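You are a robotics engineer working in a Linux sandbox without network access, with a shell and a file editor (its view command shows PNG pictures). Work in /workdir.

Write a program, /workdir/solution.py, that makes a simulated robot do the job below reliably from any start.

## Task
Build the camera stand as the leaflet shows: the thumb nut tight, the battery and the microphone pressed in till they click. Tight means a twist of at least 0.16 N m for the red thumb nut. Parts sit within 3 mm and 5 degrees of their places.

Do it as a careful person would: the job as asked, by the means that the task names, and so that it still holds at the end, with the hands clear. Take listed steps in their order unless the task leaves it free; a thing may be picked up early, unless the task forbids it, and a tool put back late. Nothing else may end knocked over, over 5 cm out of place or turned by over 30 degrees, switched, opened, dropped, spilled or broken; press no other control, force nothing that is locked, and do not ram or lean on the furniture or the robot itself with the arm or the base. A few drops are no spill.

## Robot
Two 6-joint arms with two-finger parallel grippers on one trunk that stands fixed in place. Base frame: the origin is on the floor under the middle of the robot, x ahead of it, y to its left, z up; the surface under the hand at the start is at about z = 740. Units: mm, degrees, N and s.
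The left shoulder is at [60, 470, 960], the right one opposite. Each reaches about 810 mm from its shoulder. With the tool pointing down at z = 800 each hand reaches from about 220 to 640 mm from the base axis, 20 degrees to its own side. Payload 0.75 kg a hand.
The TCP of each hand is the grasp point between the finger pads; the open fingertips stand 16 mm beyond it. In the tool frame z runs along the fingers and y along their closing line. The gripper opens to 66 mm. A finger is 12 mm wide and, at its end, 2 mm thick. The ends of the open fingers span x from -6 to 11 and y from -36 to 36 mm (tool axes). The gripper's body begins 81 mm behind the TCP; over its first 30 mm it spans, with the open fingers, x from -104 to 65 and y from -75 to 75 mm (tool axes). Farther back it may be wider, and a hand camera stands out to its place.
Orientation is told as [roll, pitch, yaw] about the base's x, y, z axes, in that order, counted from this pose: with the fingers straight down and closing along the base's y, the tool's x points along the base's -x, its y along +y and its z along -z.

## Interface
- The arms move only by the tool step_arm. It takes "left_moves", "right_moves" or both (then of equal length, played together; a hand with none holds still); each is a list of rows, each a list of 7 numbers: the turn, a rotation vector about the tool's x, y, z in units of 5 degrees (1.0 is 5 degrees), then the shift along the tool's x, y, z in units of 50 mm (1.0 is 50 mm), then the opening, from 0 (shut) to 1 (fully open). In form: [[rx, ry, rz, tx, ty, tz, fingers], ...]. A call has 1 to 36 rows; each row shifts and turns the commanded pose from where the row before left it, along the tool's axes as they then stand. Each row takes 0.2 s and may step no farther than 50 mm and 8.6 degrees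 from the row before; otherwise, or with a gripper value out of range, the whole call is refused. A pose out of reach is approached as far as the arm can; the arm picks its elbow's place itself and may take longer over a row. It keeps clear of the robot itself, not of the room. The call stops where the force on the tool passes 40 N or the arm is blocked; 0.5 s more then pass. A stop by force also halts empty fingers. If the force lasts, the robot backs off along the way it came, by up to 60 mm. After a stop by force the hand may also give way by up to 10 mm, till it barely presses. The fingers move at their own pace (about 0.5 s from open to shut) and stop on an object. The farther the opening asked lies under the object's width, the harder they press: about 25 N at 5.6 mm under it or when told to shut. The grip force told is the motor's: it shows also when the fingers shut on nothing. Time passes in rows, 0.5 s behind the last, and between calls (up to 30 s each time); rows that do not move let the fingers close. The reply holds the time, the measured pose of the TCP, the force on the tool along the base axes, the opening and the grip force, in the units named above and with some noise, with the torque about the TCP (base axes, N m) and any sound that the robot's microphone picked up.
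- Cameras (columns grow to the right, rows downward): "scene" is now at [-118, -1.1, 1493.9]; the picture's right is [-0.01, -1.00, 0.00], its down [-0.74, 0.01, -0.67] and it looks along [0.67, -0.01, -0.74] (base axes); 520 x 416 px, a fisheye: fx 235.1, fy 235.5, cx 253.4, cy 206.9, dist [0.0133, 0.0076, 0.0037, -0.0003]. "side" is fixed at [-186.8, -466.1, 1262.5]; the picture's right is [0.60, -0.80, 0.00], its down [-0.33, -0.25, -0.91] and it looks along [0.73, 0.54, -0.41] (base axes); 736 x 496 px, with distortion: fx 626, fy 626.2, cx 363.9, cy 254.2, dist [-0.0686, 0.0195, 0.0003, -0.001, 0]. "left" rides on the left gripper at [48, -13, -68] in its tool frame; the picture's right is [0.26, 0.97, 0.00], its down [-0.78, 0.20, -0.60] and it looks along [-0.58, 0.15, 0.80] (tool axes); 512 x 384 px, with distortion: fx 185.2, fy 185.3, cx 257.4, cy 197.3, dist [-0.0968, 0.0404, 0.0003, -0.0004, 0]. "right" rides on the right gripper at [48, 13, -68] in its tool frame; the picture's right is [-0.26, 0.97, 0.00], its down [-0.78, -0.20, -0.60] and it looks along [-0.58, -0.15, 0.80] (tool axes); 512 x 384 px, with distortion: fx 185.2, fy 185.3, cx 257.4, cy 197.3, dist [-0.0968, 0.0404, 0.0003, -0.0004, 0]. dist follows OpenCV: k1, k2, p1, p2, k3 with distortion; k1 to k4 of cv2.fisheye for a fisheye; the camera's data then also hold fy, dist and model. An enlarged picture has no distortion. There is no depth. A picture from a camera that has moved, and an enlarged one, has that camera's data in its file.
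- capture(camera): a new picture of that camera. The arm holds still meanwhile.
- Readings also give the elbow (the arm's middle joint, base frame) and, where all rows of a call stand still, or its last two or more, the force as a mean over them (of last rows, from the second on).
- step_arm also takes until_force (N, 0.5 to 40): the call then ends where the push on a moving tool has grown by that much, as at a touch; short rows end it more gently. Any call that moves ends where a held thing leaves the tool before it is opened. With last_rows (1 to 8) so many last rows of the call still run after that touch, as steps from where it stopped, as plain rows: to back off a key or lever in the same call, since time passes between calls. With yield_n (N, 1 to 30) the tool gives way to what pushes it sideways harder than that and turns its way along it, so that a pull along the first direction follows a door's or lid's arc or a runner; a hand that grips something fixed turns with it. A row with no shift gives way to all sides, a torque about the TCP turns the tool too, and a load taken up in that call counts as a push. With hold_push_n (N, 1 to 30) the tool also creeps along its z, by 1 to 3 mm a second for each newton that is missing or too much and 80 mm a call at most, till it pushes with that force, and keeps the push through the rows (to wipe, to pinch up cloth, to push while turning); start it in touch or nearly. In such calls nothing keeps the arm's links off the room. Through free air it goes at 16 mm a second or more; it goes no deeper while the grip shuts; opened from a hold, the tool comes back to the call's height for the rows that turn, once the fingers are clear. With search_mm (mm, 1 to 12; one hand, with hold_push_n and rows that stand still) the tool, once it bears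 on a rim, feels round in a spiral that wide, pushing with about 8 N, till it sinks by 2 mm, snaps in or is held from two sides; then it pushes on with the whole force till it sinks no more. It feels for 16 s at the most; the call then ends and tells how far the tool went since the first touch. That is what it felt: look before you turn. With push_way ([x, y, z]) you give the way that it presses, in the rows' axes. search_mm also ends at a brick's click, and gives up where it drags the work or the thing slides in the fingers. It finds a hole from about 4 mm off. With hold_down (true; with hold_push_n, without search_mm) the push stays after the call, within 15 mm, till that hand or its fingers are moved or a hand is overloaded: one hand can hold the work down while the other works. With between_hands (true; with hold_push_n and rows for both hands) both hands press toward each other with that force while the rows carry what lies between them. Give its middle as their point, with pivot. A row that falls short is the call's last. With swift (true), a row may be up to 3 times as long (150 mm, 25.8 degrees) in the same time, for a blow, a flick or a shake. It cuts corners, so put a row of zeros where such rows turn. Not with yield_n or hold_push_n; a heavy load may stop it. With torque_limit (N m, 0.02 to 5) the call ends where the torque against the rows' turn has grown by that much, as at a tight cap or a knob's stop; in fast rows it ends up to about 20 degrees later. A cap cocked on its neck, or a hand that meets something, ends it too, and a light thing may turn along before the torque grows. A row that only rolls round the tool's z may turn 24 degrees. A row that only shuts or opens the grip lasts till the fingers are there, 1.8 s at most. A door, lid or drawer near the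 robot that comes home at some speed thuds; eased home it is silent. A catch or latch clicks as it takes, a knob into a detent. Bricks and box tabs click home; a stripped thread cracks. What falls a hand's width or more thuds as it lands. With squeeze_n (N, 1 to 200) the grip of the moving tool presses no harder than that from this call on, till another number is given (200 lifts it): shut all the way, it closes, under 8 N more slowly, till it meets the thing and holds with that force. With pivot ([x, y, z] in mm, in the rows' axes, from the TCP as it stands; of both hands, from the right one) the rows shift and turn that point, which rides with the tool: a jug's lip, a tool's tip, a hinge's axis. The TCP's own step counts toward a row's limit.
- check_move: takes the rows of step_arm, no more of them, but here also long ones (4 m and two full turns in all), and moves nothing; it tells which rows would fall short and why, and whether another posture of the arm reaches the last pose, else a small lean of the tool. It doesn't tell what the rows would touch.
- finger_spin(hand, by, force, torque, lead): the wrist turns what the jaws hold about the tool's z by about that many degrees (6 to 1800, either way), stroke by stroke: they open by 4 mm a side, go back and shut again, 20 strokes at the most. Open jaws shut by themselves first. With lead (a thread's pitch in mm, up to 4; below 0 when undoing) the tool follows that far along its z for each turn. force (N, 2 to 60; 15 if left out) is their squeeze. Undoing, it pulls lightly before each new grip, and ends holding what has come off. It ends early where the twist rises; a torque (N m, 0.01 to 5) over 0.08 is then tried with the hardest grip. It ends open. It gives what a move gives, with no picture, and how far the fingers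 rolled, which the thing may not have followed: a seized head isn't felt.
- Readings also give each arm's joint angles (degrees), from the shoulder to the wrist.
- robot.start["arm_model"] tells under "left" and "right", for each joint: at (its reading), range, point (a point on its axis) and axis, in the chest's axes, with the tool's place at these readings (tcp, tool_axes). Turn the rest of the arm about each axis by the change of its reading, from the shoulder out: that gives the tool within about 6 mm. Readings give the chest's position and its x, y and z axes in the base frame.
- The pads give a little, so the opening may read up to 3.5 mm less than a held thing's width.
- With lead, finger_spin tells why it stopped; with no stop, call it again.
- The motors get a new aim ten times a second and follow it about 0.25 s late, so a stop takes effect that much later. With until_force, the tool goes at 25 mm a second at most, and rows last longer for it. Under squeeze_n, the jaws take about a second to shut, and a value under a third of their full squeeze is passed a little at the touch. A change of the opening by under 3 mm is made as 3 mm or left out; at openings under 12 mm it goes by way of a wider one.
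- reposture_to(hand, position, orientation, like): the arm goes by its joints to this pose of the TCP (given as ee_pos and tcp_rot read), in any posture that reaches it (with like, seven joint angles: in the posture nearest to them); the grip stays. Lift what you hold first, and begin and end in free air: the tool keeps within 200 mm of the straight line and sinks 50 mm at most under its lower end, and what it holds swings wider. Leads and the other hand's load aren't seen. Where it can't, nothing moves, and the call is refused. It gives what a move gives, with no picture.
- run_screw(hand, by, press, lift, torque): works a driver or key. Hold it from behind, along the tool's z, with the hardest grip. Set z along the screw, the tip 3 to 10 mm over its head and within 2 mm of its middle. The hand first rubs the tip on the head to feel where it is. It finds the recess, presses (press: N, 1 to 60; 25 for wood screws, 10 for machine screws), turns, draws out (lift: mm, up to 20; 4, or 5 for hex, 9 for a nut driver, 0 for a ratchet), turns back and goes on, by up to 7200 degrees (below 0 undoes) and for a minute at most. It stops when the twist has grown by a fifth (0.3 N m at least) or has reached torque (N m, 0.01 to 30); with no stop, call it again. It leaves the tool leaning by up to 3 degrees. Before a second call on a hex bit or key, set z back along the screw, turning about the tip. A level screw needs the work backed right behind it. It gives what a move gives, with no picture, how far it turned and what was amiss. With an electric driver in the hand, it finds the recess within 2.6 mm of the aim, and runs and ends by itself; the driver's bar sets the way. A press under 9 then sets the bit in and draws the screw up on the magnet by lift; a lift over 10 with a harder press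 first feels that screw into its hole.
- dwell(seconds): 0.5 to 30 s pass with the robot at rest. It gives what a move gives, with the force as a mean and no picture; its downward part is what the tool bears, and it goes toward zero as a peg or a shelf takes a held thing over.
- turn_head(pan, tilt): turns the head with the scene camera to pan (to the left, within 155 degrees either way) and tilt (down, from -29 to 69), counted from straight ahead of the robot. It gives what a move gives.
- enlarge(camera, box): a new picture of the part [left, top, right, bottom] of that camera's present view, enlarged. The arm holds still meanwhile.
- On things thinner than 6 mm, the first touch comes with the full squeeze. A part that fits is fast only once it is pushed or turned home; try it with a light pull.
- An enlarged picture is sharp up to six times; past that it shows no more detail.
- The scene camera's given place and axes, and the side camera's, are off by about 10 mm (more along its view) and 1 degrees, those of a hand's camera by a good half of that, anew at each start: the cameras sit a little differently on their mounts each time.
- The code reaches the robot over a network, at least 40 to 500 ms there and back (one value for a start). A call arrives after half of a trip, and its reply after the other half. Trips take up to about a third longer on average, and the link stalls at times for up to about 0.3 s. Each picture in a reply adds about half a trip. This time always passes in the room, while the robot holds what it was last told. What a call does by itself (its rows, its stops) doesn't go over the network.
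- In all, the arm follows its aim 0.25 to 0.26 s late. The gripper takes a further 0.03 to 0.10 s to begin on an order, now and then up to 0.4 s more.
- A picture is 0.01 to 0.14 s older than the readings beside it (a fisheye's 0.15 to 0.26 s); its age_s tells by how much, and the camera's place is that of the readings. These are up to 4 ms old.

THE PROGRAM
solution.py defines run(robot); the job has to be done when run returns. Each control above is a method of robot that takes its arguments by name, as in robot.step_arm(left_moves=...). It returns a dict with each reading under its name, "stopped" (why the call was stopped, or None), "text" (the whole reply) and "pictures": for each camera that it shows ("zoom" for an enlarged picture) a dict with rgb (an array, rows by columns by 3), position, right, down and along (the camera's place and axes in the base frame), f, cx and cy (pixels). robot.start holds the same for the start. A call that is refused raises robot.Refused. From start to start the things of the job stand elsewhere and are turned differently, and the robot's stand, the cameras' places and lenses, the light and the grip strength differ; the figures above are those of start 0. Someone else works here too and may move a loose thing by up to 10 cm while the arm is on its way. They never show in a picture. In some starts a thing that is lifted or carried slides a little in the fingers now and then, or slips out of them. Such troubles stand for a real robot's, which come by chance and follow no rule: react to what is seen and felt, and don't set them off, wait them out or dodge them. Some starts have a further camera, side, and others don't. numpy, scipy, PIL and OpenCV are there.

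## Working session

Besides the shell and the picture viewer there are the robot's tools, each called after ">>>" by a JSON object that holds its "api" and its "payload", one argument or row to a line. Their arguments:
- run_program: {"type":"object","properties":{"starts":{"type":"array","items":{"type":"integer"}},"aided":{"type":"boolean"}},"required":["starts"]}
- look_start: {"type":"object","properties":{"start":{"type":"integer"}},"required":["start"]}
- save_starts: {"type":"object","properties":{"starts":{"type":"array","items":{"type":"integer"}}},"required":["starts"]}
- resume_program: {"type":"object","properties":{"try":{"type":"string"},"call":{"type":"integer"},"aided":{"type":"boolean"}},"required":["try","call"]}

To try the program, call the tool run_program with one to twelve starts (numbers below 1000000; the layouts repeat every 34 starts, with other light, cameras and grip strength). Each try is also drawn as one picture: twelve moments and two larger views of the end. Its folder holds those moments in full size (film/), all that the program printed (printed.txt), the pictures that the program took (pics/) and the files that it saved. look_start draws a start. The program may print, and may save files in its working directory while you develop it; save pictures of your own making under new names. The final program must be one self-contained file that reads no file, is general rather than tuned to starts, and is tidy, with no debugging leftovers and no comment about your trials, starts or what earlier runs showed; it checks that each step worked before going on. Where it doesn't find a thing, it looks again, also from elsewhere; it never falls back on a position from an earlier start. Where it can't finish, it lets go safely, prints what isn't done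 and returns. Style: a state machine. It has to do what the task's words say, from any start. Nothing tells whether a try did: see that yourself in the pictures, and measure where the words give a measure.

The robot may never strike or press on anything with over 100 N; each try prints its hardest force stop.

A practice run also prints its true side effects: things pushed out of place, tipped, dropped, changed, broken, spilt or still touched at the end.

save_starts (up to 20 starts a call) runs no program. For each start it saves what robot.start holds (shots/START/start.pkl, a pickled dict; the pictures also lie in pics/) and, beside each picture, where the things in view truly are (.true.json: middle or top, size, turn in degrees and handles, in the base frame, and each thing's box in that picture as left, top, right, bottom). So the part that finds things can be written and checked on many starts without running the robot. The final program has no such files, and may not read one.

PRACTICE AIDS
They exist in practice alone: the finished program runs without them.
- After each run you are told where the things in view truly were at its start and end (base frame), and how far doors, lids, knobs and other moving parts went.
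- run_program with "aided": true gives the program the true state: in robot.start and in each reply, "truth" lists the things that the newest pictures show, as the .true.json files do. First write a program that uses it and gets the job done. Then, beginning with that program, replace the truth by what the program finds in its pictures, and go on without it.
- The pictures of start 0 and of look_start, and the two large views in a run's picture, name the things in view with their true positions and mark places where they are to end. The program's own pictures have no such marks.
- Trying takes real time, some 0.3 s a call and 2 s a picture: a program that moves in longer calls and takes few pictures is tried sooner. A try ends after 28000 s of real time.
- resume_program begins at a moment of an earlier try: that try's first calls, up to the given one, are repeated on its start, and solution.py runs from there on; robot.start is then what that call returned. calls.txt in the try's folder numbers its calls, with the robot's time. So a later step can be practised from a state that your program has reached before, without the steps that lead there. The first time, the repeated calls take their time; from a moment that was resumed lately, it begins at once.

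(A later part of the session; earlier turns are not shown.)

```bash
cd /workdir && cat src/30_parts.py src/50_find.py
```

```text
# ---------------------------------------------------------------- the kit
# The world frame is the board's: its origin lies on the table under the board's middle, x points
# away from the robot and y to its left.

WOOD, GREEN, BLACK, WHITE, RED, ORANGE, BLUE, STEEL, GLASS, NAVY = range(10)
MAT, FOOT = 9.0, 19.0
SOCKET, TRAY, GRID = (-5.0, 44.8), (-5.0, 106.9), (-5.0, -63.6)
COLUMN_HOLDER = (75.0, 362.0)
CRADLE, PIN = 110.2, -62.1
# Flat tops of the board and of what is fixed on it: x, y, half sizes, height.
TERRACES = [(0, 0, 150, 395, MAT), (-5, 2.5, 68, 127.5, FOOT), (*SOCKET, 19, 19, 53), (*TRAY, 32, 17, 29),
            (-79.6, -206.3, 18, 24, 24.5), (85.3, -345.7, 14, 14, 27), (*COLUMN_HOLDER, 20, 20, 39)]


def ground(points, margin=0.0, terraces=TERRACES):
    """Height of the table or the board under these points."""
    height = np.zeros(np.shape(points)[:-1])
    for x, y, half_x, half_y, top in terraces:
        over = (np.abs(points[..., 0] - x) < half_x + margin) & (np.abs(points[..., 1] - y) < half_y + margin)
        height[over] = top
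    return height


def floor(points):
    """The same without the small things that stand on the board."""
    return ground(points, terraces=TERRACES[:2])


def board_mesh():
    mesh = Mesh().box(WOOD, -150, 150, -395, 395, 0, 7.2).decal(GREEN, rect(144, 389.2, MAT - 0.3))
    for x, y, half_x, half_y, top in TERRACES[4:]:
        mesh.stack(WOOD, (half_x, half_y, MAT), (half_x, half_y, top), x=x, y=y)
    return mesh.decal(WOOD, circle(13.9, TERRACES[4][4] + 0.1, *TERRACES[4][:2]))


def foot_mesh():
    mesh = Mesh().stack(BLACK, (68, 127.5, MAT), (68, 127.5, FOOT - 1), (67, 126.5, FOOT), x=-5, y=2.5)
    mesh.decal(WHITE, rect(55.7, 55.7, FOOT + 0.1, *GRID)).decal(RED, circle(6.5, FOOT + 0.2, *GRID, n=16))
    mesh.stack(BLACK, (18.9, 18.9, FOOT), (18.9, 18.9, 53), (11.7, 11.7, 53), (10.3, 10.3, 51.6), (10.3, 10.3, FOOT),
               x=SOCKET[0], y=SOCKET[1], hollow=True)
    return mesh.stack(BLACK, (32.1, 16.9, FOOT), (32.1, 16.9, 28.8), (29.6, 14.6, 28.8), (28.3, 13.3, 27.5),
                      (28.3, 13.3, FOOT), x=TRAY[0], y=TRAY[1], hollow=True)


def column_mesh():
    mesh = Mesh().stack(STEEL, (10, 10, 0), (10, 10, 140))
    mesh.stack(STEEL, (7.05, 7.05, 140), (7.05, 7.05, 160.4), (5.5, 5.5, 162))
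    return mesh.lathe(STEEL, (4, 162), (4, 173), (3, 174), n=16)


def arm_mesh():
    mesh = Mesh().box(BLACK, -77.8, -14.9, -10.8, 10.8, 0, 7.2).box(BLACK, 14.9, CRADLE - 33.9, -10.8, 10.8, 0, 7.2)
    mesh.stack(BLACK, (14.9, 14.9, 0), (14.9, 14.9, 22), (7.3, 7.3, 22), (7.3, 7.3, 0), hollow=True)
    mesh.lathe(STEEL, (4.05, 7.2), (4.05, 33.2), (2.7, 37), x=PIN, n=16)
    mesh.stack(BLACK, (33.9, 24.9, 0), (33.9, 24.9, 17.2), (32, 23, 17.2), (30.5, 21.5, 15.7), (30.5, 21.5, 0),
               x=CRADLE, hollow=True)
    a = np.radians(np.arange(0, 360, 15))
    hole = np.c_[np.cos(a), np.sin(a), 0 * a]
    rim = hole / np.maximum(np.abs(hole[:, :1]) / 30.5, np.abs(hole[:, 1:2]) / 21.5) + [CRADLE, 0, 0]
    hole = 14.8 * hole + [CRADLE, 0, 0]
    mesh.loft(BLACK, rim, rim + 6.9 * UP, hole + 6.9 * UP, hole, hollow=True, edges=False)
    mesh.lathe(BLACK, (14.81, 0), (14.81, 6.9), (14.8, 6.9), (14.8, 0), x=CRADLE, n=24, hollow=True)
    for turn, inner in ((0, 33.9), (90, 24.9), (180, None), (270, 24.9)):
        T = frame(rot_z(turn), (CRADLE, 0, 0))
        if inner:
            mesh.loft(BLACK, *[apply(T, rect((69 - inner) / 2, 5.8, z, (69 + inner) / 2)) for z in (0, 7)])
        mesh.loft(BLACK, *[apply(T, rect(half, 5.8, z, 69 - half)) for half, z in ((2.2, 7), (2.2, 13.8), (1, 16))])
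    return mesh


def camera_mesh():
    mesh = Mesh().block(BLUE, 30, 21, 13, 43, 1.5).lathe(BLACK, (10.5, 0), (12, 1.5), (12, 13))
    mesh.decal(GLASS, rect(10, 14.9, 43.1, 17.1)).decal(GLASS, rect(10, 14.9, 43.1, -17.1))
    return mesh.decal(STEEL, circle(4.1, 43.1, n=16)).decal(BLACK, circle(2.4, 43.2, n=16))


def microphone_mesh():
    mesh = Mesh().lathe(WOOD, (0.8, 0), (1.7, 1.5), (1.7, 14), n=12).lathe(STEEL, (8, 14), (8, 34), n=24)
    return mesh.lathe(BLACK, (8.7, 34), (12, 37.3), (12, 54), (8.3, 60), n=24)


def tube_mesh(colour, *profile, n=32):
    return Mesh().lathe(colour, *profile, hollow=True, n=n)


def nut_mesh():
    return tube_mesh(RED, (9.5, 0), (9.5, 4.4), (15, 4.5), (15, 14.55), (14.55, 15), (4.75, 15), (4.3, 14.55), (4.3, 0),
                     n=40)


class Part:
    """A part of the kit, and what is known of it at present.

    anchor: the middle of its main patch of colour. order: how many turns about its z leave it the same.
    ups: its directions that can point up when it lies about; the steady ones come first.
    pinches: (point, closing axis, width) for the fingertips. seat: its pose on the part named base.
    travel: how far it moves from the first touch to its seat. fastening: what is done to it there.
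    """

    def __init__(self, name, mesh, colour, anchor, order, ups, steady, pinches, base, seat, travel, fastening=None):
        self.name, self.mesh, self.colour, self.anchor = name, mesh, colour, np.array(anchor, float)
        self.order, self.ups, self.steady, self.pinches = order, unit(ups), steady, pinches
        self.base, self.seat, self.travel, self.fastening = base, seat, travel, fastening
        self.corners = np.unique(mesh.quads.reshape(-1, 3).round(2), axis=0)
        self.skin = mesh.surface(3.0)[0]
        self.dabs, faces = mesh.surface(3.0 * np.sqrt(len(self.skin) / 150))
        self.dab_colours = mesh.colours[faces]
        self.radius = np.linalg.norm(self.corners - self.anchor, axis=1).max()
        self.sprawl = np.linalg.norm((self.corners - self.anchor) @ rot_between(self.ups[0], UP)[:2].T, axis=1).max()
        self.twins = frame(rot_z(np.arange(order) * 360 / order))
        self.rise = max(45.0, travel + 25)
        self.entry = 2.0 if fastening == "thread" else 4.0
        self.sway = 2.0 if name in ("ring light", "thumb nut") else 0.8
        self.play = spread(0.3, 0.7) if base else spread((0.7, 0.7, 0.05), (0.05, 0.05, 0.3))
        self.pose = None
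        self.threaded = self.seated = False

    @property
    def round(self):
        return self.order > 4

    def chain(self):
        """The parts that carry this one in the stand, from the foot up, and itself."""
        return (self.base.chain() if self.base else ()) + (self,)

    def place(self):
        """Its pose in the finished stand."""
        return self.base.place() @ self.seat if self.base else self.pose

    def middle(self, pose=None):
        return apply(self.pose if pose is None else pose, self.anchor)

    def lying(self, up, yaw, x, y):
        """Its pose when it lies with its anchor over x, y."""
        R = rot_z(yaw) @ rot_between(up, UP)
        height = floor(np.array([x, y])) - ((self.corners - self.anchor) @ R[2]).min()
        return frame(R, (x, y, height)) @ shift(*-self.anchor)

    def yaws(self, up, step):
        """The turns about the vertical that give different looks."""
        if up[2] > 0.999:
            return [0.0] if self.round else np.arange(0, 360 / self.order, step)
        return np.arange(0, 360, step)

    def nearest_twin(self, pose, like):
        """Of the poses that look the same as pose, the one nearest to like."""
        M = pose[:3, :3].T @ like[:3, :3]
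        turn = np.degrees(np.arctan2(M[1, 0] - M[0, 1], M[0, 0] + M[1, 1]))
        if not self.round:
            turn = np.round(turn * self.order / 360) * 360 / self.order
        return pose @ frame(rot_z(turn))


def make_kit():
    """The parts by their names, in the leaflet's order."""
    X, Y, Z = np.eye(3)
    parts = [
        Part("foot", foot_mesh(), BLACK, (-5, 2.5, FOOT), 1, [Z], 1, [], None, np.eye(4), 0),
        Part("battery", Mesh().block(ORANGE, 28, 13, 0, 26, 1.3), ORANGE, (0, 0, 13), 2, [Z, Y, X, -Z], 2,
             [((0, 0, 21), Y, 26), ((0, 0, 21), X, 56), ((0, 0, 13), X, 56), ((0, 0, 13), Z, 26)],
             "foot", shift(*TRAY, FOOT), 10, "click"),
        Part("column", column_mesh(), STEEL, (0, 0, 80), 4, [Z, X], 2,
             [((0, 0, 85), Y, 20), ((0, 0, 120), Y, 20)], "foot", shift(*SOCKET, FOOT), 34),
        Part("arm", arm_mesh(), BLACK, (CRADLE, 0, 9), 1, [Z], 1,
             [((0, 0, 13), Y, 30), ((0, 0, 18), X, 30)], "column", frame(rot_z(-90), (0, 0, 140)), 22),
        Part("thumb nut", nut_mesh(), RED, (0, 0, 9), 24, [Z, X], 1,
             [((0, 0, 11.5), Y, 30)], "column", shift(0, 0, 162.4), 11.6, "thread"),
        Part("counterweight", tube_mesh(STEEL, (19, 0), (19, 24), (5.5, 24), (4.3, 22.8), (4.3, 0)), STEEL,
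             (0, 0, 12), 24, [Z, X], 1, [((0, 0, 14), Y, 38)], "arm", shift(PIN, 0, 7.2), 30),
        Part("ring light", tube_mesh(STEEL, (64, 0), (64, 17), (63, 18), (46.6, 18), (45.6, 17), (45.6, 0), n=64),
             STEEL, (0, 0, 14), 36, [Z], 1, [((0, 54.8, 13), Y, 18.4), ((0, 54.8, 16), Y, 18.4)],
             "arm", shift(CRADLE, 0, 7), 9),
        Part("camera", camera_mesh(), BLUE, (0, 0, 28), 2, [Z, Y, X, -Z, (0, 0.81, 0.59), (0.58, 0, 0.81)], 3,
             [((0, 0, 34), Y, 42), ((0, 0, 34), X, 60), ((0, 0, 28), X, 60)],
             "arm", shift(CRADLE, 0, -6.1), 10.3),
        Part("microphone", microphone_mesh(), BLACK, (0, 0, 46), 24, [X, (0.95, 0, -0.3), (0.75, 0, 0.66), Z], 1,
             [((0, 0, 44), Y, 24), ((0, 0, 51), Y, 24), ((0, 0, 24), Y, 16), ((0, 0, 30), Z, 60)],
             "camera", shift(0, 0, 29), 14, "click"),
    ]
    kit = {part.name: part for part in parts}
    for part in parts:
        part.base = kit.get(part.base)
    return kit


# ---------------------------------------------------------------- finding things

BOARD = Body(board_mesh(), np.eye(4))
TABLE = 740.0
ZONE = (-240, 280, -540, 540)
# Scores of a part's fit: one that leaves no doubt, one that is likely right, one that is worth a try.
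SURE, LIKELY, POSSIBLE = 0.55, 0.4, 0.2


def find_board(view, bodies):
    """Moves a view from the base frame into the board's frame; tells whether it shows the board."""
    green = cv2.morphologyEx((view.colours[GREEN] > 0.5).astype(np.uint8), cv2.MORPH_OPEN, np.ones((2, 2), np.uint8))
    joined = cv2.morphologyEx(green, cv2.MORPH_CLOSE, np.ones((9, 9), np.uint8))
    count, labels, stats, _ = cv2.connectedComponentsWithStats(joined)
    if count < 2:
        return False
    rows, columns = np.nonzero(labels == 1 + np.argmax(stats[1:, cv2.CC_STAT_AREA]))
    points = view.on_plane(np.c_[columns, rows], TABLE + MAT)[:, :2].astype(np.float32)
    (x, y), (a, b), yaw = cv2.minAreaRect(points)
    yaw = (yaw + (90 if a > b else 0) + 90) % 180 - 90
    view.pose = inv(frame(rot_z(yaw), (x, y, TABLE))) @ view.pose
    view.nodes = ("scene",)
    fit = Fit([view], bodies, {"scene": spread(15, 1.5)}, np.zeros(3), count=700).solve("scene")
    return fit.matched()[0] > 0.4


def by_leaflet(points):
    """Whether these points lie where the leaflet, with its drawings of the parts, may stand."""
    return (points[..., 0] > 189) & (np.abs(points[..., 1]) < 265)


def likelihood(part, pose):
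    """Less than 1 for a pose that the part would hardly keep, or that reaches into the board's fittings."""
    if by_leaflet(part.middle(pose)):
        return 0.3
    points = apply(pose, part.skin)
    inside = np.mean(points[:, 2] < ground(points) - 2)
    lean = np.abs(angle_between(pose[2, :3], UP) - np.degrees(np.arccos(part.ups[:part.steady, 2]))).min()
    unpropped = ramp(lean, 3, 8) * (np.ptp(ground(points)) == 0)
    return ramp(inside, 0.5, 0.2) * (1 - 0.2 * max(ramp(lean, 12, 60), unpropped) - 0.3 * part.round * ramp(lean, 60, 75))


def rough_guesses(part, view):
    """Slides the part's resting poses over the table; gives (score, pose) where they suit the picture."""
    step = 4.0 + part.radius / 30
    spots = np.stack(np.meshgrid(np.arange(*ZONE[:2], step), np.arange(*ZONE[2:], step), [0.0]), -1).reshape(-1, 3)
    spots = spots[~by_leaflet(spots)]
    spots[:, 2] = floor(spots)
    to_camera = inv(view.pose)
    local = apply(to_camera, spots + min(part.anchor[2], 15) * UP)
    uv = view.pixels(local)
    scale = view.f / np.median(local[view.shows(uv), 2]) if view.shows(uv).any() else 1.0
    if part.colour == STEEL:
        lure = cv2.blur(view.edge_maps(0).max(0), (int(scale * min(part.radius, 70) * 2) + 1,) * 2) * 6
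    else:
        lure = cv2.blur(view.colours[part.colour], (int(scale * 24) + 1,) * 2)
    if part.colour == ORANGE:
        lure *= ramp(cv2.blur(view.colours[ORANGE], (int(scale * 110) + 1,) * 2), 0.6, 0.35)
    inside = np.all((uv > 0) & (uv < view.size), 1) & (local[:, 2] > 60)
    keep = inside & (lookup(lure, *uv.T) > 0.2)
    spots, local = spots[keep], local[keep]
    cells = np.unique(np.round(local[:, :2] / local[:, 2:] / 0.4), axis=0, return_inverse=True)[1].ravel()
    found = []
    for cell in np.unique(cells):
        here = spots[cells == cell]
        middle = here.mean(0)
        middle[2] = floor(middle)
        moves = ((here - middle) @ to_camera[:3, :3].T).astype(np.float32)[:, None]
        reach = int(np.clip(2 ** np.round(np.log2(view.f / apply(to_camera, middle)[2] * step * 0.8)), 2, 16))
        edges = view.edge_maps(reach) - 0.5 * view.edge_maps(reach).mean(0)
        for up in part.ups:
            for yaw in part.yaws(up, 360 / np.ceil(part.radius * 0.7)):
                body = Body(part.mesh, part.lying(up, yaw, *middle[:2]))
                outline = Outline(view, body, [body], middle, 60, whole=True)
                dabs = apply(body.pose, part.dabs)
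                seen = np.flatnonzero(view.unblocked(dabs, [body]))[::2]
                if len(outline.points) < 10 or len(seen) < 5:
                    continue
                at = view.pixels(apply(to_camera, dabs[seen]).astype(np.float32) + moves)
                colour = view.average(view.colours, part.dab_colours[seen], at, 0.3)
                good = np.flatnonzero(colour >= 0.6 * colour.max())
                at = view.pixels(apply(to_camera, outline.points).astype(np.float32) + moves[good])
                score = (view.average(edges, outline.turn, at, 0.05) + 0.1) * colour[good]
                for _ in range(12 if part.round and up[2] == 1 else 3):
                    best = np.argmax(score)
                    pose = shift(*(here[good[best]] - middle)) @ body.pose
                    found.append((score[best] * likelihood(part, pose), pose))
                    score[np.linalg.norm(here[good] - here[good[best]], axis=1) < (12 if part.round else 30)] = 0
    return found


def colour_match(part, pose, views, others):
    """How well the colours agree where the part shows, and the largest share of it that one view shows."""
    body, dabs = Body(part.mesh, pose), apply(pose, part.dabs)
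    values, colours, halo, share = [np.zeros(0)], [np.zeros(0, int)], [0.0], 0.0
    for view in views:
        uv = view.project(dabs)
        facing = view.unblocked(dabs, [body])
        seen = facing & view.shows(uv) & view.unblocked(dabs, others)
        values.append(view.values(view.colours, part.dab_colours[seen], uv[seen]))
        colours.append(part.dab_colours[seen])
        share = max(share, seen.sum() / max(facing.sum(), 1))
        if part.colour in (RED, ORANGE, BLUE):
            rim = cv2.convexHull(uv.astype(np.float32))[:, 0]
            halo.append(view.values(view.colours, part.colour, rim + 0.4 * (rim - rim.mean(0))).mean())
    values, colours = np.concatenate(values), np.concatenate(colours)
    if not len(values):
        return 0.0, 0.0
    return np.average(values, weights=np.bincount(colours)[colours] ** -0.5) * (1 - max(halo)), share


def set_down(part, pose, eye):
    """Slides a pose along the line of sight till the part rests on the table or the board."""
    ray = part.middle(pose) - eye
    for _ in range(2):
        points = apply(pose, part.skin)
        pose = shift(*(ray / ray[2] * np.quantile(floor(points) - points[:, 2], 0.995))) @ pose
    return pose


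def laid_flat(part, pose, eye):
    """The pose put right, if the part seems to lie on a steady side and on even ground; else None."""
    ups = np.concatenate([apply(T, part.ups[:part.steady]) for T in part.twins]) @ pose[:3, :3].T
    up = ups[np.argmax(ups[:, 2])]
    flat = set_down(part, twist(np.r_[0, 0, 0, log_rot(rot_between(up, UP))], part.middle(pose)) @ pose, eye)
    even = np.ptp(floor(apply(flat, part.skin))) == 0
    return flat if even and angle_between(up, UP) < 12 and gap(pose, flat)[0] < 20 else None


def label_up(part, pose, views, others):
    """Turns the battery's pose about its long axis so that its z points out of the printed side."""
    patch = np.array(list(itertools.product(np.linspace(-17, 17, 40), np.linspace(-5, 5, 12), [26.2])))
    poses = [pose @ twist(np.array([0, 0, 0, 90.0 * k, 0, 0]), part.anchor) for k in range(4)]
    ink = np.zeros(4)
    for k, turned in enumerate(poses):
        points, contrasts = apply(turned, patch), []
        for view in views:
            uv = view.project(points)
            red, green, blue = lookup(view.rgb, *uv.T).astype(float).T
            seen = view.shows(uv) & view.unblocked(points, others) & (red > green) & (red > blue)
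            if seen.mean() > 0.6 and angle_between(turned[:3, 2], view.pose[:3, 3] - points[0]) < 65:
                contrasts.append(1 - np.percentile(red[seen], 8) / np.percentile(red[seen], 70))
        ink[k] = (np.mean(contrasts) if contrasts else 0.14) + 0.03 * turned[2, 2]
    return poses[np.argmax(ink)]


def weigh(part, pose, views, others, doubt):
    """Fits the part near pose; gives how well it then suits the pictures (0 to 1), and its pose."""
    views = [view for view in views if view.shows(view.project(apply(pose, part.dabs))).mean() > 0.2]
    body = Body(part.mesh, pose, ("part",))
    fit = Fit(views, [body] + others, {"part": doubt}, part.middle(pose), count=160).solve("part")
    colour, share = colour_match(part, body.pose, views, others)
    return np.mean(fit.matched(body)) * colour * min(1.0, share / 0.35), body.pose


def find(part, views, others, barred=()):
    """Looks for a part anywhere on the table; gives how well the best guess suits the pictures, and its pose."""
    def attempt(guess):
        turn, results = min(10.0, 400 / part.radius), []
        for lean in (turn, 1.0)[:1 + (likelihood(part, guess) == 1)]:
            score, pose = weigh(part, guess, views, others, spread((4, 4, 3), (lean, lean, turn)))
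            if views[0].nodes == ("scene",):
                pose = set_down(part, pose, views[0].pose[:3, 3])
            results.append((score * likelihood(part, pose), pose))
        return best_of(results)

    guesses = sorted((g for view in views for g in rough_guesses(part, view)), key=lambda g: -g[0])
    tried, (score, pose) = [], (0.0, None)
    for promise, guess in guesses:
        if len(tried) >= (8 if score > SURE else 30) or promise < (0.5 if score > SURE else 0.3) * guesses[0][0]:
            break
        near = [p for p in tried if np.linalg.norm(part.middle(p) - part.middle(guess)) < 20]
        alike = any(gap(part.nearest_twin(guess, p), p)[1] < 25 and gap(guess, p)[0] < 10 for p in near)
        if len(near) < 7 and not alike and all(np.linalg.norm(part.middle(guess) - spot) > 25 for spot in barred):
            tried.append(guess)
            score, pose = best_of([(score, pose), attempt(guess)])
    if pose is not None:
        score, pose = best_of([(score, pose), attempt(pose)])
        pose = label_up(part, pose, views, others) if part.name == "battery" else pose
    return score, pose
```

```bash
cd /workdir && cat src/40_vision.py && cat tools/debug.py && cat tools/debug_cfg.py && cat tools/lg.sh
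```

```text
# ---------------------------------------------------------------- fitting meshes to pictures

def lookup(image, u, v):
    """Interpolated values of an image at arrays of columns and rows."""
    shape = np.shape(u)
    u, v = (np.asarray(a, np.float32).reshape(-1, shape[-1]) for a in (u, v))
    values = cv2.remap(image, u, v, cv2.INTER_LINEAR, borderMode=cv2.BORDER_REPLICATE)
    return values.reshape(shape + image.shape[2:])


def best_of(results):
    """Of pairs of a score and something else, the one with the highest score."""
    return max(results, key=lambda result: result[0])


def ramp(x, zero, one):
    return np.clip((x - zero) / (one - zero), 0, 1)


def colour_maps(rgb):
    """How well each pixel agrees with each of the kit's colours, after a white balance on the table."""
    image = cv2.GaussianBlur(rgb.astype(np.float32), (0, 0), 0.8)
    pale = image.min(2)
    white = np.median(image[pale >= np.percentile(pale, 85)], 0)
    white = np.clip(white / white.mean(), 0.88, 1.12) * max(white.mean(), 130)
    hue, saturation, value = cv2.split(cv2.cvtColor((image / white).astype(np.float32), cv2.COLOR_RGB2HSV))
    saturation = saturation * value / (value + 0.08)

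    def tint(middle, half, least):
        off = np.abs((hue - middle + 180) % 360 - 180)
        return ramp(off, half + 6, half) * ramp(saturation, 0.6 * least, least)

    plain = ramp(saturation, 0.34, 0.22)
    black = ramp(saturation, 0.45, 0.3) * ramp(value, 0.6, 0.3)
    green, blue = tint(135, 30, 0.22), tint(195, 10, 0.4)
    steel = np.maximum(plain * ramp(value, 0.15, 0.45), 0.5 * np.maximum(black, green))
    return np.array([tint(42, 9, 0.3), green, black, plain * ramp(value, 0.8, 0.92), tint(0, 8, 0.5), tint(26, 8, 0.45),
                     blue, steel, (1 - blue) * (1 - green) * ramp(value, 0.95, 0.7), tint(228, 16, 0.4)], np.float32)


def camera_pose(picture):
    U, _, V = np.linalg.svd(np.c_[picture["right"], picture["down"], picture["along"]])
    return frame(U @ V, picture["position"])


class View:
    """An undistorted picture, with the best known pose of its camera."""

    def __init__(self, picture, pose, nodes=()):
        self.rgb = picture["rgb"]
        self.f, self.centre = picture["f"], np.array([picture["cx"], picture["cy"]]) - 0.5
        self.size = np.array(self.rgb.shape[1::-1])
        self.pose, self.nodes = pose, nodes
        self.hidden = np.zeros(self.rgb.shape[:2], np.uint8)
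        tone = cv2.GaussianBlur(np.sqrt(self.rgb.astype(np.float32) + 12) * 16, (0, 0), 0.9)
        self.dx = cv2.Sobel(tone, cv2.CV_32F, 1, 0, scale=0.125)
        self.dy = cv2.Sobel(tone, cv2.CV_32F, 0, 1, scale=0.125)
        self.grain = max(1.2, 2.5 * float(np.median(np.linalg.norm(self.dx, axis=2))))
        self.maps = {}

    def colours(self):
        return colour_maps(self.rgb)

    def pixels(self, local):
        return local[..., :2] / np.maximum(local[..., 2:], 1.0) * self.f + self.centre

    def project(self, points):
        return self.pixels(apply(inv(self.pose), points))

    def rays(self, uv):
        """Directions, in the camera's axes, through these pixels."""
        xy = (np.asarray(uv, float) - self.centre) / self.f
        return np.concatenate([xy, np.ones(xy.shape[:-1] + (1,))], -1)

    def on_plane(self, uv, z):
        rays = self.rays(uv) @ self.pose[:3, :3].T
        return self.pose[:3, 3] + rays * (z - self.pose[2, 3]) / np.minimum(rays[..., 2:], -1e-3)

    def shows(self, uv, margin=3):
        inside = np.all((uv > margin) & (uv < self.size - 1 - margin), -1)
        ij = np.clip(uv + 0.5, 0, self.size - 1).astype(int)
        return inside & (self.hidden[ij[..., 1], ij[..., 0]] == 0)

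    def values(self, maps, layers, uv, elsewhere=0.0):
        """Values of a stack of maps at these pixels."""
        u, v = (np.clip(uv[..., k] + 0.5, 0, self.size[k] - 1).astype(int) for k in range(2))
        return np.where(self.shows(uv, 0), maps[layers, v, u], elsewhere)

    def average(self, maps, layers, uv, prior):
        """The mean of such values along each row; a pixel that is not shown counts a little, with the prior."""
        weights = np.where(self.shows(uv, 0), 1.0, 0.35)
        return np.sum(self.values(maps, layers, uv, prior) * weights, -1) / weights.sum(-1)

    def unblocked(self, points, bodies):
        """Which of these points no body hides."""
        to_camera = inv(self.pose)
        local = apply(to_camera, points)
        depth = cast(local, [(b.mesh, to_camera @ b.pose) for b in bodies])[0]
        return (depth > 1 - 0.5 / np.maximum(local[:, 2], 1)) & (local[:, 2] > 25)

    def silhouette(self, quads, pose):
        quads = apply(inv(self.pose) @ pose, quads)
        mask = np.zeros_like(self.hidden)
        for quad in quads[quads[:, :, 2].max(1) > 1]:
            cv2.fillConvexPoly(mask, np.clip(self.pixels(quad), -20000, 20000).astype(np.int32), 1)
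        return mask

    def cover(self, mesh, pose, margin):
        """Masks out what a roughly known thing near the camera hides."""
        self.hidden |= cv2.dilate(self.silhouette(mesh.quads, pose), np.ones((2 * int(margin) + 1,) * 2, np.uint8))

    def cloth(self, colours):
        """A mask of the large patches of these colours, with the stripes in them."""
        scale = min(self.f / (1.3 * max(self.pose[2, 3], 60)), 6)
        seam, speck = (cv2.getStructuringElement(cv2.MORPH_ELLIPSE, (int(mm * scale) | 1,) * 2) for mm in (16, 5))
        mask = cv2.morphologyEx((self.colours[colours].max(0) > 0.6).astype(np.uint8), cv2.MORPH_OPEN, speck)
        count, labels, stats, _ = cv2.connectedComponentsWithStats(cv2.morphologyEx(mask, cv2.MORPH_CLOSE, seam))
        large = stats[:, cv2.CC_STAT_AREA] > min((65 * scale) ** 2, 12000)
        return cv2.dilate((large & (np.arange(count) > 0))[labels].astype(np.uint8), speck)

    def looking_for(self, part, bodies):
        """A copy that is blind to what these bodies explain, and to cloth that may lie over the part."""
        known, alike = np.zeros_like(self.hidden), np.zeros_like(self.hidden)
        for body in bodies:
            outline = Outline(self, body, bodies, np.zeros(3), 5000)
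            run = 2 * outline.normal[:, ::-1] * [1, -1]
            strokes = np.round(np.stack([outline.uv - run, outline.uv + run], 1)).astype(np.int32)
            cv2.polylines(known, list(strokes), False, 1, 2)
            alike |= self.silhouette(body.mesh.quads[body.mesh.colours == part.colour], body.pose)
        view = copy.copy(self)
        view.colours, view.maps = self.colours.copy(), {}
        view.colours[part.colour] *= 1 - 0.5 * alike
        view.dx, view.dy = (np.where(known[..., None], 0, d).astype(np.float32) for d in (self.dx, self.dy))
        view.hidden = self.hidden | self.cloth([colour for colour in (ORANGE, NAVY) if colour != part.colour])
        return view

    def strength(self, across, along):
        g = np.maximum(np.linalg.norm(across, axis=-1) - np.linalg.norm(along, axis=-1), 0)
        return g * g / (g * g + (2 * self.grain) ** 2), g

    def edge_maps(self, reach):
        """For eight directions, how strong an edge lies within about reach pixels."""
        if reach not in self.maps:
            if reach == 0:
                turns = [(np.float32(np.cos(a)), np.float32(np.sin(a))) for a in np.arange(8) * np.pi / 8]
                maps = [self.strength(c * self.dx + s * self.dy, 1.5 * (c * self.dy - s * self.dx))[0]
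                        * (cv2.dilate(self.hidden, np.ones((3, 3), np.uint8)) == 0) for c, s in turns]
            else:
                kernel = cv2.getStructuringElement(cv2.MORPH_ELLIPSE, (reach | 1,) * 2)
                maps = [cv2.GaussianBlur(cv2.dilate(cv2.GaussianBlur(m, (0, 0), 1.0), kernel), (0, 0), 0.6 * reach)
                        for m in self.edge_maps(0)]
            self.maps[reach] = np.array(maps, np.float32)
        return self.maps[reach]


class Body:
    """A mesh at a pose. In a fit it moves with the sum of the twists that nodes names."""

    def __init__(self, mesh, pose, nodes=(), fitted=True):
        self.mesh, self.pose, self.nodes, self.fitted = mesh, pose, nodes, fitted


def scenery(bodies):
    """The bodies of a dict as things that only hide others."""
    return [Body(body.mesh, body.pose, fitted=False) for body in bodies.values()]


class Outline:
    """Points on the edges of one body that one view shows, and how they move with a twist."""

    def __init__(self, view, body, others, centre, count, whole=False):
        mesh, to_camera = body.mesh, inv(view.pose)
        T = to_camera @ body.pose
        facing = np.sum(apply(T, mesh.quads[:, 0]) * (mesh.normals @ T[:3, :3].T), 1) < 0
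        first, second = facing[mesh.sides].T
        edges = np.flatnonzero((first != second) | (mesh.sharp & first))
        ends = apply(T, mesh.ends[edges])
        steps = np.ceil(np.linalg.norm(ends[:, 1] - ends[:, 0], axis=1) / 0.7).astype(int)
        which = np.repeat(np.arange(len(edges)), steps)
        t = (np.arange(len(which)) - np.repeat(np.cumsum(steps) - steps, steps) + 0.5) / steps[which]
        run = (ends[:, 1] - ends[:, 0])[which]
        points = ends[which, 0] + t[:, None] * run
        uv = view.pixels(points)
        tangent = view.pixels(points + run / steps[which, None]) - uv
        usable = (view.shows(uv) | whole) & (points[:, 2] > 25)
        length = np.cumsum(np.linalg.norm(tangent, axis=1) * usable)
        spacing = max(3.0, length[-1] / count) if len(length) else 3.0
        keep = np.flatnonzero(np.diff(np.floor(length / spacing), prepend=0) > 0)
        keep = keep[view.unblocked(apply(view.pose, points[keep]), others)]
        self.view, self.body, self.spacing = view, body, spacing
        self.edge, self.t, self.uv = edges[which[keep]], t[keep], uv[keep]
        self.normal = unit(tangent[keep][:, ::-1] * [1, -1])
        points = points[keep]
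        self.turn = np.round(np.arctan2(self.normal[:, 1], self.normal[:, 0]) * 8 / np.pi).astype(int) % 8
        self.points = apply(view.pose, points)
        flow = np.zeros((len(keep), 2, 3))
        flow[:, 0, 0] = flow[:, 1, 1] = 1
        flow[:, :, 2] = -points[:, :2] / points[:, 2:]
        flow = (flow * view.f / points[:, 2, None, None]) @ to_camera[:3, :3]
        self.flow = np.concatenate([flow, np.radians(np.cross((self.points - centre)[:, None], flow))], 2)

    def peaks(self, reach):
        """Offsets along the normals at which the picture has edges, and their strengths."""
        view, n = self.view, self.normal
        offsets = np.arange(-reach - 1, reach + 2)
        uv = self.uv[:, None] + offsets[:, None] * n[:, None]
        dx = dy = 0
        for side in (-1.5, 0, 1.5):
            at = uv + side * (n[:, ::-1] * [1, -1])[:, None]
            dx = dx + lookup(view.dx, at[..., 0], at[..., 1]) / 3
            dy = dy + lookup(view.dy, at[..., 0], at[..., 1]) / 3
        nx, ny = n[:, 0, None, None], n[:, 1, None, None]
        strength, g = view.strength(nx * dx + ny * dy, nx * dy - ny * dx)
        before, middle, after = g[:, :-2], g[:, 1:-1], g[:, 2:]
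        top = (middle > before) & (middle >= after) & view.shows(uv[:, 1:-1], 1)
        fraction = 0.5 * (before - after) / np.minimum(before - 2 * middle + after, -1e-6)
        strength = strength[:, 1:-1] * top * (middle / (middle + 15)) ** 0.3
        best = np.argsort(-strength, 1)[:, :6]
        return (np.take_along_axis(offsets[1:-1] + fraction * top, best, 1), np.take_along_axis(strength, best, 1))


class Fit:
    """Moves bodies and cameras, within a prior, until the meshes' edges lie on the pictures' edges."""

    def __init__(self, views, bodies, priors, centre, count=350):
        self.views, self.bodies, self.centre, self.count = views, bodies, np.array(centre, float), count
        self.slots = {name: slice(6 * i, 6 * i + 6) for i, name in enumerate(priors)}
        self.prior = np.zeros((6 * len(priors),) * 2)
        for name, covariance in priors.items():
            self.prior[self.slots[name], self.slots[name]] = covariance + np.eye(6) * 1e-8
        self.things = views + bodies
        self.start = [thing.pose for thing in self.things]
        self.x, self.covariance = np.zeros(len(self.prior)), self.prior
        self.support = {}

    def mixer(self, nodes):
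        M = np.zeros((6, len(self.x)))
        for name in nodes:
            if name in self.slots:
                M[:, self.slots[name]] += np.eye(6)
        return M

    def motion(self, name):
        return twist(self.x[self.slots[name]], self.centre)

    def set(self, x):
        self.x = x
        for thing, pose in zip(self.things, self.start):
            for name in reversed(thing.nodes):
                if name in self.slots:
                    pose = self.motion(name) @ pose
            thing.pose = pose

    def outlines(self, count, moving=None):
        found = []
        for view in self.views:
            for body in self.bodies:
                M = self.mixer(body.nodes) - self.mixer(view.nodes)
                if body.fitted and (M if moving is None else M[:, self.slots[moving]]).any():
                    outline = Outline(view, body, self.bodies, self.centre, count)
                    if len(outline.uv) > 3:
                        outline.flow = outline.flow @ M
                        found.append(outline)
        return found

    def search(self, name, tries=1500):
        """Coarse-to-fine random search of one twist's prior; gives a few distinct best guesses."""
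        outlines, slot = self.outlines(self.count // 3, name), self.slots[name]
        if not outlines:
            return [self.x]
        rng = np.random.default_rng(0)
        root = np.linalg.cholesky(self.prior[slot, slot])
        flows = [(o.flow[:, :, slot] @ root).astype(np.float32) for o in outlines]
        blur = max(np.sqrt(np.mean(np.sum(flow ** 2, (1, 2)))) for flow in flows)
        start = np.linalg.solve(root, self.x[slot])
        z, scale = start[None], 1.2
        while True:
            reach = int(np.clip(2 ** np.round(np.log2(blur * scale / 3)), 1, 16))
            noise = scale * rng.standard_normal((tries, 6))
            noise[:len(z)] = 0
            z = z[np.arange(tries) % len(z)] + noise
            moves = (z - start).astype(np.float32)
            score = -0.5 * np.sum(z * z, 1) * (0.6 if reach < 3 else 0.15)
            for o, flow in zip(outlines, flows):
                u, v = (np.clip(o.uv[:, k] + 0.5 + moves @ flow[:, k].T, 0, o.view.size[k] - 1).astype(int)
                        for k in range(2))
                score += o.view.edge_maps(reach)[o.turn, v, u].sum(1) * min(o.spacing, 12) / 8
            z = z[np.argsort(-score)]
            if blur * scale < 2.5:
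                break
            z, scale = z[:40], scale * 0.6
        across = np.concatenate([np.einsum("nk,nkp->np", o.normal, flow) for o, flow in zip(outlines, flows)])
        best = [z[0]]
        for guess in z[1:300]:
            if len(best) < 3 and min(np.sqrt(np.mean((across @ (guess - b)) ** 2)) for b in best) > 2.5:
                best.append(guess)
        guesses = np.tile(self.x, (len(best), 1))
        guesses[:, slot] = np.array(best) @ root.T
        return guesses

    def refine(self, widths):
        """Matches edges within ever narrower widths (pixels); gives a score of the result."""
        outlines = self.outlines(self.count)
        self.support = {}
        if not outlines:
            return 0.0
        J = np.concatenate([np.einsum("nk,nkp->np", o.normal, o.flow) for o in outlines])
        offset, strength = (np.concatenate(a) for a in zip(*[o.peaks(int(2.5 * widths[0]) + 2) for o in outlines]))
        worth = np.concatenate([np.full(len(o.uv), min(o.spacing, 12) / 12) for o in outlines])
        stiffness, step = np.linalg.inv(self.prior), np.zeros(len(self.x))
        for width in np.repeat(widths, 3):
            miss = offset - (J @ step)[:, None]
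            match = strength * np.exp(-0.5 * (miss / width) ** 2)
            weight = match / (match.sum(1, keepdims=True) + 0.12) * worth[:, None] / max(width, 1.0) ** 2
            H = J.T @ (J * weight.sum(1)[:, None]) + stiffness
            step = step + np.linalg.solve(H, J.T @ np.sum(weight * miss, 1) - stiffness @ (self.x + step))
        self.set(self.x + step)
        self.covariance = np.linalg.inv(H)
        hits = np.minimum(1.5 * np.max(strength * np.exp(-0.5 * (miss / 1.2) ** 2), 1), 1)
        for o, part in zip(outlines, np.split(hits, np.cumsum([len(o.uv) for o in outlines]))):
            sums = np.array([o.normal.T * part @ o.normal, o.normal.T @ o.normal]) * o.spacing
            self.support[o.body] = self.support.get(o.body, 0) + sums
        return float(np.sum(hits * worth)) - 0.5 * self.x @ stiffness @ self.x

    def solve(self, *searched):
        """Searches for the named twists one after the other, and refines all together."""
        for name in searched:
            results = []
            for guess in self.search(name):
                self.set(guess)
                results.append((self.refine((3.0, 2.0, 1.4)), self.x))
            self.set(best_of(results)[1])
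        self.refine((2.0, 1.4, 1.0))
        self.refine((1.2, 0.8))
        return self

    def found(self, name):
        """A twist that was fitted, and its covariance."""
        return self.x[self.slots[name]], self.covariance[self.slots[name], self.slots[name]]

    def matched(self, body=None):
        """The share of a body's visible edges that lie on an edge: of all, and of those of the worst direction."""
        hit, whole = sum((sums for b, sums in self.support.items() if body in (None, b)), np.array([0, 1])[:, None, None]
                         * np.eye(2))
        return np.trace(hit) / np.trace(whole), np.linalg.eigvals(np.linalg.solve(whole, hit)).real.min()




# ================= development wrapper (not part of the final program)
import time, pickle, traceback, os, builtins
np.set_printoptions(precision=2, suppress=True, linewidth=200)
_L = open('log.txt', 'w'); _J = {}; _N = [0]; _T0 = time.time()
def LOG(*a):
    j = _J.get('j'); t = _J.get('t', 0)
    builtins.print('%6.1f %4.0f' % (t, time.time() - _T0), *a, file=_L, flush=True)
def print(*a):
    LOG('PRINT', *a); builtins.print(*a)
def _overlay(v, bodies):
    im = (255 * (v.rgb / 255.) ** 0.7).astype(np.uint8)
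    e = cv2.morphologyEx(v.hidden, cv2.MORPH_GRADIENT, np.ones((2, 2), np.uint8)); im[e > 0] = (0, 255, 255)
    for b in bodies:
        o = Outline(v, b, bodies, np.zeros(3), 5000)
        for u in o.uv: im[int(round(u[1])), int(round(u[0]))] = (255, 0, 255) if b.fitted else (255, 255, 0)
    return im
def _sheet(views, bodies, tag):
    ims = [_overlay(v, bodies) for v in views]; H = max(i.shape[0] for i in ims)
    im = np.hstack([np.pad(i, ((0, H - i.shape[0]), (0, 0), (0, 0))) for i in ims])
    _N[0] += 1; os.makedirs('o', exist_ok=True); cv2.imwrite('o/%03d_%s.jpg' % (_N[0], tag), im[..., ::-1], [1, 92]); return _N[0]
def _name(b):
    for p in _J['j'].kit.values():
        if p.mesh is b.mesh: return p.name[:4]
    return 'brd' if b is BOARD else '?'
def _pose(T): return '%s t%.1f y%.0f' % (T[:3, 3].round(1), angle_between(T[:3, 2], UP), np.degrees(np.arctan2(T[1, 0], T[0, 0])))
_solve = Fit.solve
def solve(self, *s):
    r = _solve(self, *s)
    if 'hand' in self.slots:
        n = _sheet(self.views, self.bodies, 'fit')
        LOG('  fit#%d' % n, ' '.join('%s%s' % (getattr(k, 'name', k)[:5], self.x[v].round(1)) for k, v in self.slots.items() if np.abs(self.x[v]).max() > .15),
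            ' '.join('%s %.2f/%.2f' % (_name(b), *self.matched(b)) for b in self.bodies if self.matched(b)[0]))
    return r
Fit.solve = solve
_weigh = weigh; _IN = [0]
def weigh(part, pose, views, others, *a, **k):
    r = _weigh(part, pose, views, others, *a, **k)
    if not _IN[0]:
        n = _sheet(views, [Body(part.mesh, r[1])] + others, 'weigh') if views[0].nodes == ('hand',) else 0
        LOG('  weigh#%d' % n, part.name, '%.2f' % r[0], _pose(r[1]), 'moved %.1f %.1f' % gap(pose, part.nearest_twin(r[1], pose)))
    return r
_find = find
def find(part, views, others, *a, **k):
    _IN[0] = 1; r = _find(part, views, others, *a, **k); _IN[0] = 0
    LOG('  find', part.name, '%.2f' % r[0], None if r[1] is None else _pose(r[1])); return r
_call = Rig.call
def call(self, control, **k):
    r = _call(self, control, **k)
    extra = [l for l in r['text'].split('\n') if not l.startswith(('left_', 'right_', 'time_s', 'chest', 'head', 'stops so far')) and 'joints allow' not in l]
    if extra or r['stopped']: LOG('    !', control, r['stopped'] or extra)
    for a in self.arms:
        if np.linalg.norm(a.force) > 24: LOG('    force', a.name[0], a.force, 'tips at', apply(a.pose, (3.5, 0, 16)).round(1))
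    _J['n'] = _J.get('n', 0) + 1; _J['t'] = r['time_s']
    return r
Rig.call = call
_follow = Arm.follow
def follow(self, path, *a, **k):
    _follow(self, path, *a, **k); e = self.rest - self.at_ease(self.q) + self.trim
    if np.abs(e).max() > DRIFT: LOG('  drift', self.name[0], e.round(1), 'q', self.q.round(), 'range', np.min(path, 0).round(), np.max(path, 0).round())
Arm.follow = follow
_settle = Arm.settle
def settle(self, goal, point=PINCH, slack=1.0):
    n = _J.get('n', 0); e0 = self.error(goal, point); _settle(self, goal, point, slack)
    if slack < 2 or _J['n'] - n > 4: LOG('  settle', self.name[0], 'from', e0.round(1), 'to', self.error(goal, point).round(1), 'calls', _J['n'] - n)
Arm.settle = settle
def _trace(name):
    f = getattr(Job, name)
    def g(self, *a, **k):
        arm = self.move.arm; c = arm.command; rows = []
        target = a[0] if a and np.shape(a[0]) == (4, 4) else self.move.target
        def command(*b, **kk):
            c(*b, **kk)
            if self.grip is not None:
                D = inv(target) @ arm.pose @ self.grip; rows.append((target[:3, :3] @ D[:3, 3], target[:3, :3] @ log_rot(D[:3, :3]), arm.force, arm.torque, arm.width))
        arm.command = command
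        try: return f(self, *a, **k)
        finally:
            del arm.command
            if rows:
                LOG('    ' + name, 'z', ' '.join('%.1f' % r[0][2] for r in rows), '| Fz', ' '.join('%.0f' % r[2][2] for r in rows[-9:]))
                r = rows[-1]; LOG('      end', r[0].round(1), r[1].round(1), 'F', r[2], 'M', r[3], 'w', r[4])
    setattr(Job, name, g)
for _n in TRACE: _trace(_n)
_look = Job.look_at_held
def look_at_held(self, *a, **k):
    r = _look(self, *a, **k); p = self.part; held = self.move.arm.pose @ self.grip
    LOG('  held: off', twist_between(r, held, r[:3, 3]).round(1), 'target moved', twist_between(self.move.target, r, r[:3, 3]).round(1), 'grip', twist_between(inv(self.move.grasp), self.grip, PINCH).round(1), 'w', self.move.arm.width); return r
Job.look_at_held = look_at_held
_las = Job.look_at_seat
def look_at_seat(self, arm):
    r = _las(self, arm); LOG('  at seat: off', twist_between(np.eye(4), r, np.array(self.part.anchor)).round(1), 'to turn %.0f' % self.to_turn); return r
Job.look_at_seat = look_at_seat
_stroke = Job.stroke; _RAW = []
def stroke(self, grasp, *a, **k):
    arm = self.move.arm; c = arm.command; rows = []; begin = self.part.pose; t0 = self.to_turn; _J['stroke'] = _J.get('stroke', 0) + 1
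    def command(*b, **kk):
        c(*b, **kk); _RAW.append(dict(n=_J['stroke'], to_turn=self.to_turn, F=arm.force, M=arm.torque, q=arm.q, rest=arm.rest, pose=arm.pose, told=arm.told, grasp=grasp, begin=begin, side=arm.side, w=arm.width))
        D = inv(begin) @ arm.pose @ inv(grasp); rows.append((-np.degrees(np.arctan2(D[1, 0], D[0, 0])) % 360, arm.torque[2], *(begin[:3, :3] @ D[:3, 3])))
    arm.command = command
    try: return _stroke(self, grasp, *a, **k)
    finally:
        del arm.command; R = np.array(rows).reshape(-1, 5); pickle.dump(_RAW, open('raw.pkl', 'wb'))
        if len(R): LOG('    stroke %.0f>%.0f' % (t0, self.to_turn), 'xyz', R[:, 2:].min(0).round(1), R[:, 2:].max(0).round(1), 'w', arm.width, 'Mz', ' '.join('%.0f' % (100 * r[1]) for r in R[-24:]), 'at', R[-5:, 0].round(1) if R[-1, 1] > .25 else '')
Job.stroke = stroke
class _Stop(Exception): pass
def _save(j, name):
    if name in ('plan', 'fit', 'screw', 'press', 'search', 'take_nut', 'start_thread'):
        os.makedirs('s', exist_ok=True)
        st = dict(state=name, part=j.part.name, to_turn=j.to_turn, kit={n: (p.pose, p.seated, p.threaded) for n, p in j.kit.items()}, grip=j.grip, base=j.rig.base, scene={k: v for k, v in j.rig.scene.items() if k != 'rgb'},
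                  move=j.move and (j.arms.index(j.move.arm), j.move.grasp, j.move.width, j.move.target, j.move.final, j.move.room), lens={n: {**p, 'rgb': p['rgb'][:, :, :0]} for n, p in j.rig.lens.items()},
                  arms=[{k: v for k, v in a.__dict__.items() if k not in ('rig', 'linkage', 'calibration', 'command')} for a in j.arms], cal=[(a.calibration.base, a.calibration.errors, a.calibration.doubt) for a in j.arms])
        pickle.dump(st, open('s/%04d_%s_%s.pkl' % (_J['all'], name, j.part.name[:4]), 'wb'))
class _Count:
    def __init__(self, robot): self.r = robot; _J['all'] = 0
    def __getattr__(self, n):
        v = getattr(self.r, n)
        if n in ('start', 'Refused'): return v
        def g(*a, **k): _J['all'] += 1; return v(*a, **k)
        return g
def _resume(robot):
    import base64
    st = pickle.loads(base64.b64decode(RESUME))
    robot.r.start = dict(robot.r.start); robot.r.start['pictures'] = st['lens']
    j = _J['j'] = Job(robot); j.rig.base, j.rig.scene, j.grip, j.part = st['base'], st['scene'], st['grip'], j.kit[st['part']]
    for n, v in st['kit'].items(): j.kit[n].pose, j.kit[n].seated, j.kit[n].threaded = (*v, False)[:3]
    for p in j.parts:
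        if p.seated: p.pose = p.place()
    j.to_turn = st.get('to_turn', 2160 - st.get('turned', 0.0))
    for a, d, c in zip(j.arms, st['arms'], st['cal']): a.__dict__.update(d); a.calibration.base, a.calibration.errors, a.calibration.doubt = c
    if st['move']: j.move = Move(j.part, j.arms[st['move'][0]], *(tuple(st['move'][1:]) + (ROOM,))[:5])
    j.start = getattr(j, st['state']); return j
def _state(name):
    f = getattr(Job, name)
    def g(self):
        if name == STOP_AT or name == 'plan' and (STOP_AT == self.part.name or self.tries[self.part] >= MAX_TRIES): raise _Stop()
        _save(self, name); LOG('==', name, self.part.name if self.part else '', 'call', _J.get('n')); r = f(self)
        if name in ('plan', 'take_nut') and self.move:
            m = self.move; A, B = self.part.pose @ m.grasp, m.target @ m.grasp
            LOG('  move', m.part.name, m.arm.name, 'cost %.1f' % m.cost, 'snug' * (m.room == SNUG), 'w', m.width, 'final' if m.final else 'RELAY ' + _pose(m.target), 'tilts %.0f %.0f' % (angle_between(A[:3, 2], -UP), angle_between(B[:3, 2], -UP)), m.arm.joints(A).round(), m.arm.joints(B).round())
        if name == 'calibrate':
            for a in self.arms: LOG('  mount', twist_between(np.eye(4), a.mount_error, a.camera[:3, 3]), 'errors', a.calibration.errors.round(1))
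        return r
    setattr(Job, name, g)
for _n in STATES: _state(_n)
_tv = Job.table_views
def table_views(self, *a):
    v = _tv(self, *a); _J['views'] = v; return v
Job.table_views = table_views
_sv = Job.survey
def survey(self):
    r = _sv(self); LOG('  survey#%d' % _sheet(_J['views'], list(self.bodies().values()), 'survey')); return r
Job.survey = survey
def run(robot):
    robot = _Count(robot); j = _J['j'] = _resume(robot) if RESUME else Job(robot)
    try: j.run()
    except _Stop: pass
    except Exception: LOG(traceback.format_exc()); builtins.print(traceback.format_exc()[-700:])
    LOG('END', {p.name: _pose(p.pose) for p in j.kit.values() if p.pose is not None}, 'base', inv(j.rig.base)[:3, 3])
    builtins.print('seated', [p.name[:4] for p in j.kit.values() if p.seated], 'tries', list(j.tries.values()), 'real %.0f' % (time.time() - _T0))
TRACE = ('lower', 'wiggle', 'press')
STATES = ('start', 'calibrate', 'survey', 'search', 'plan', 'reach', 'grasp', 'carry', 'lay', 'fit', 'sink', 'press', 'start_thread', 'take_nut', 'screw', 'release', 'recover')
DRIFT = 1.5
#!/bin/bash
# lg.sh run_start  [from-pattern]
grep -v -E "weigh#|survey#|fit#|settle|stroke |at seat|== (reach|grasp|carry|survey|screw|release|sink|fit)" runs/$1/log.txt | cut -c1-${2:-200}
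```

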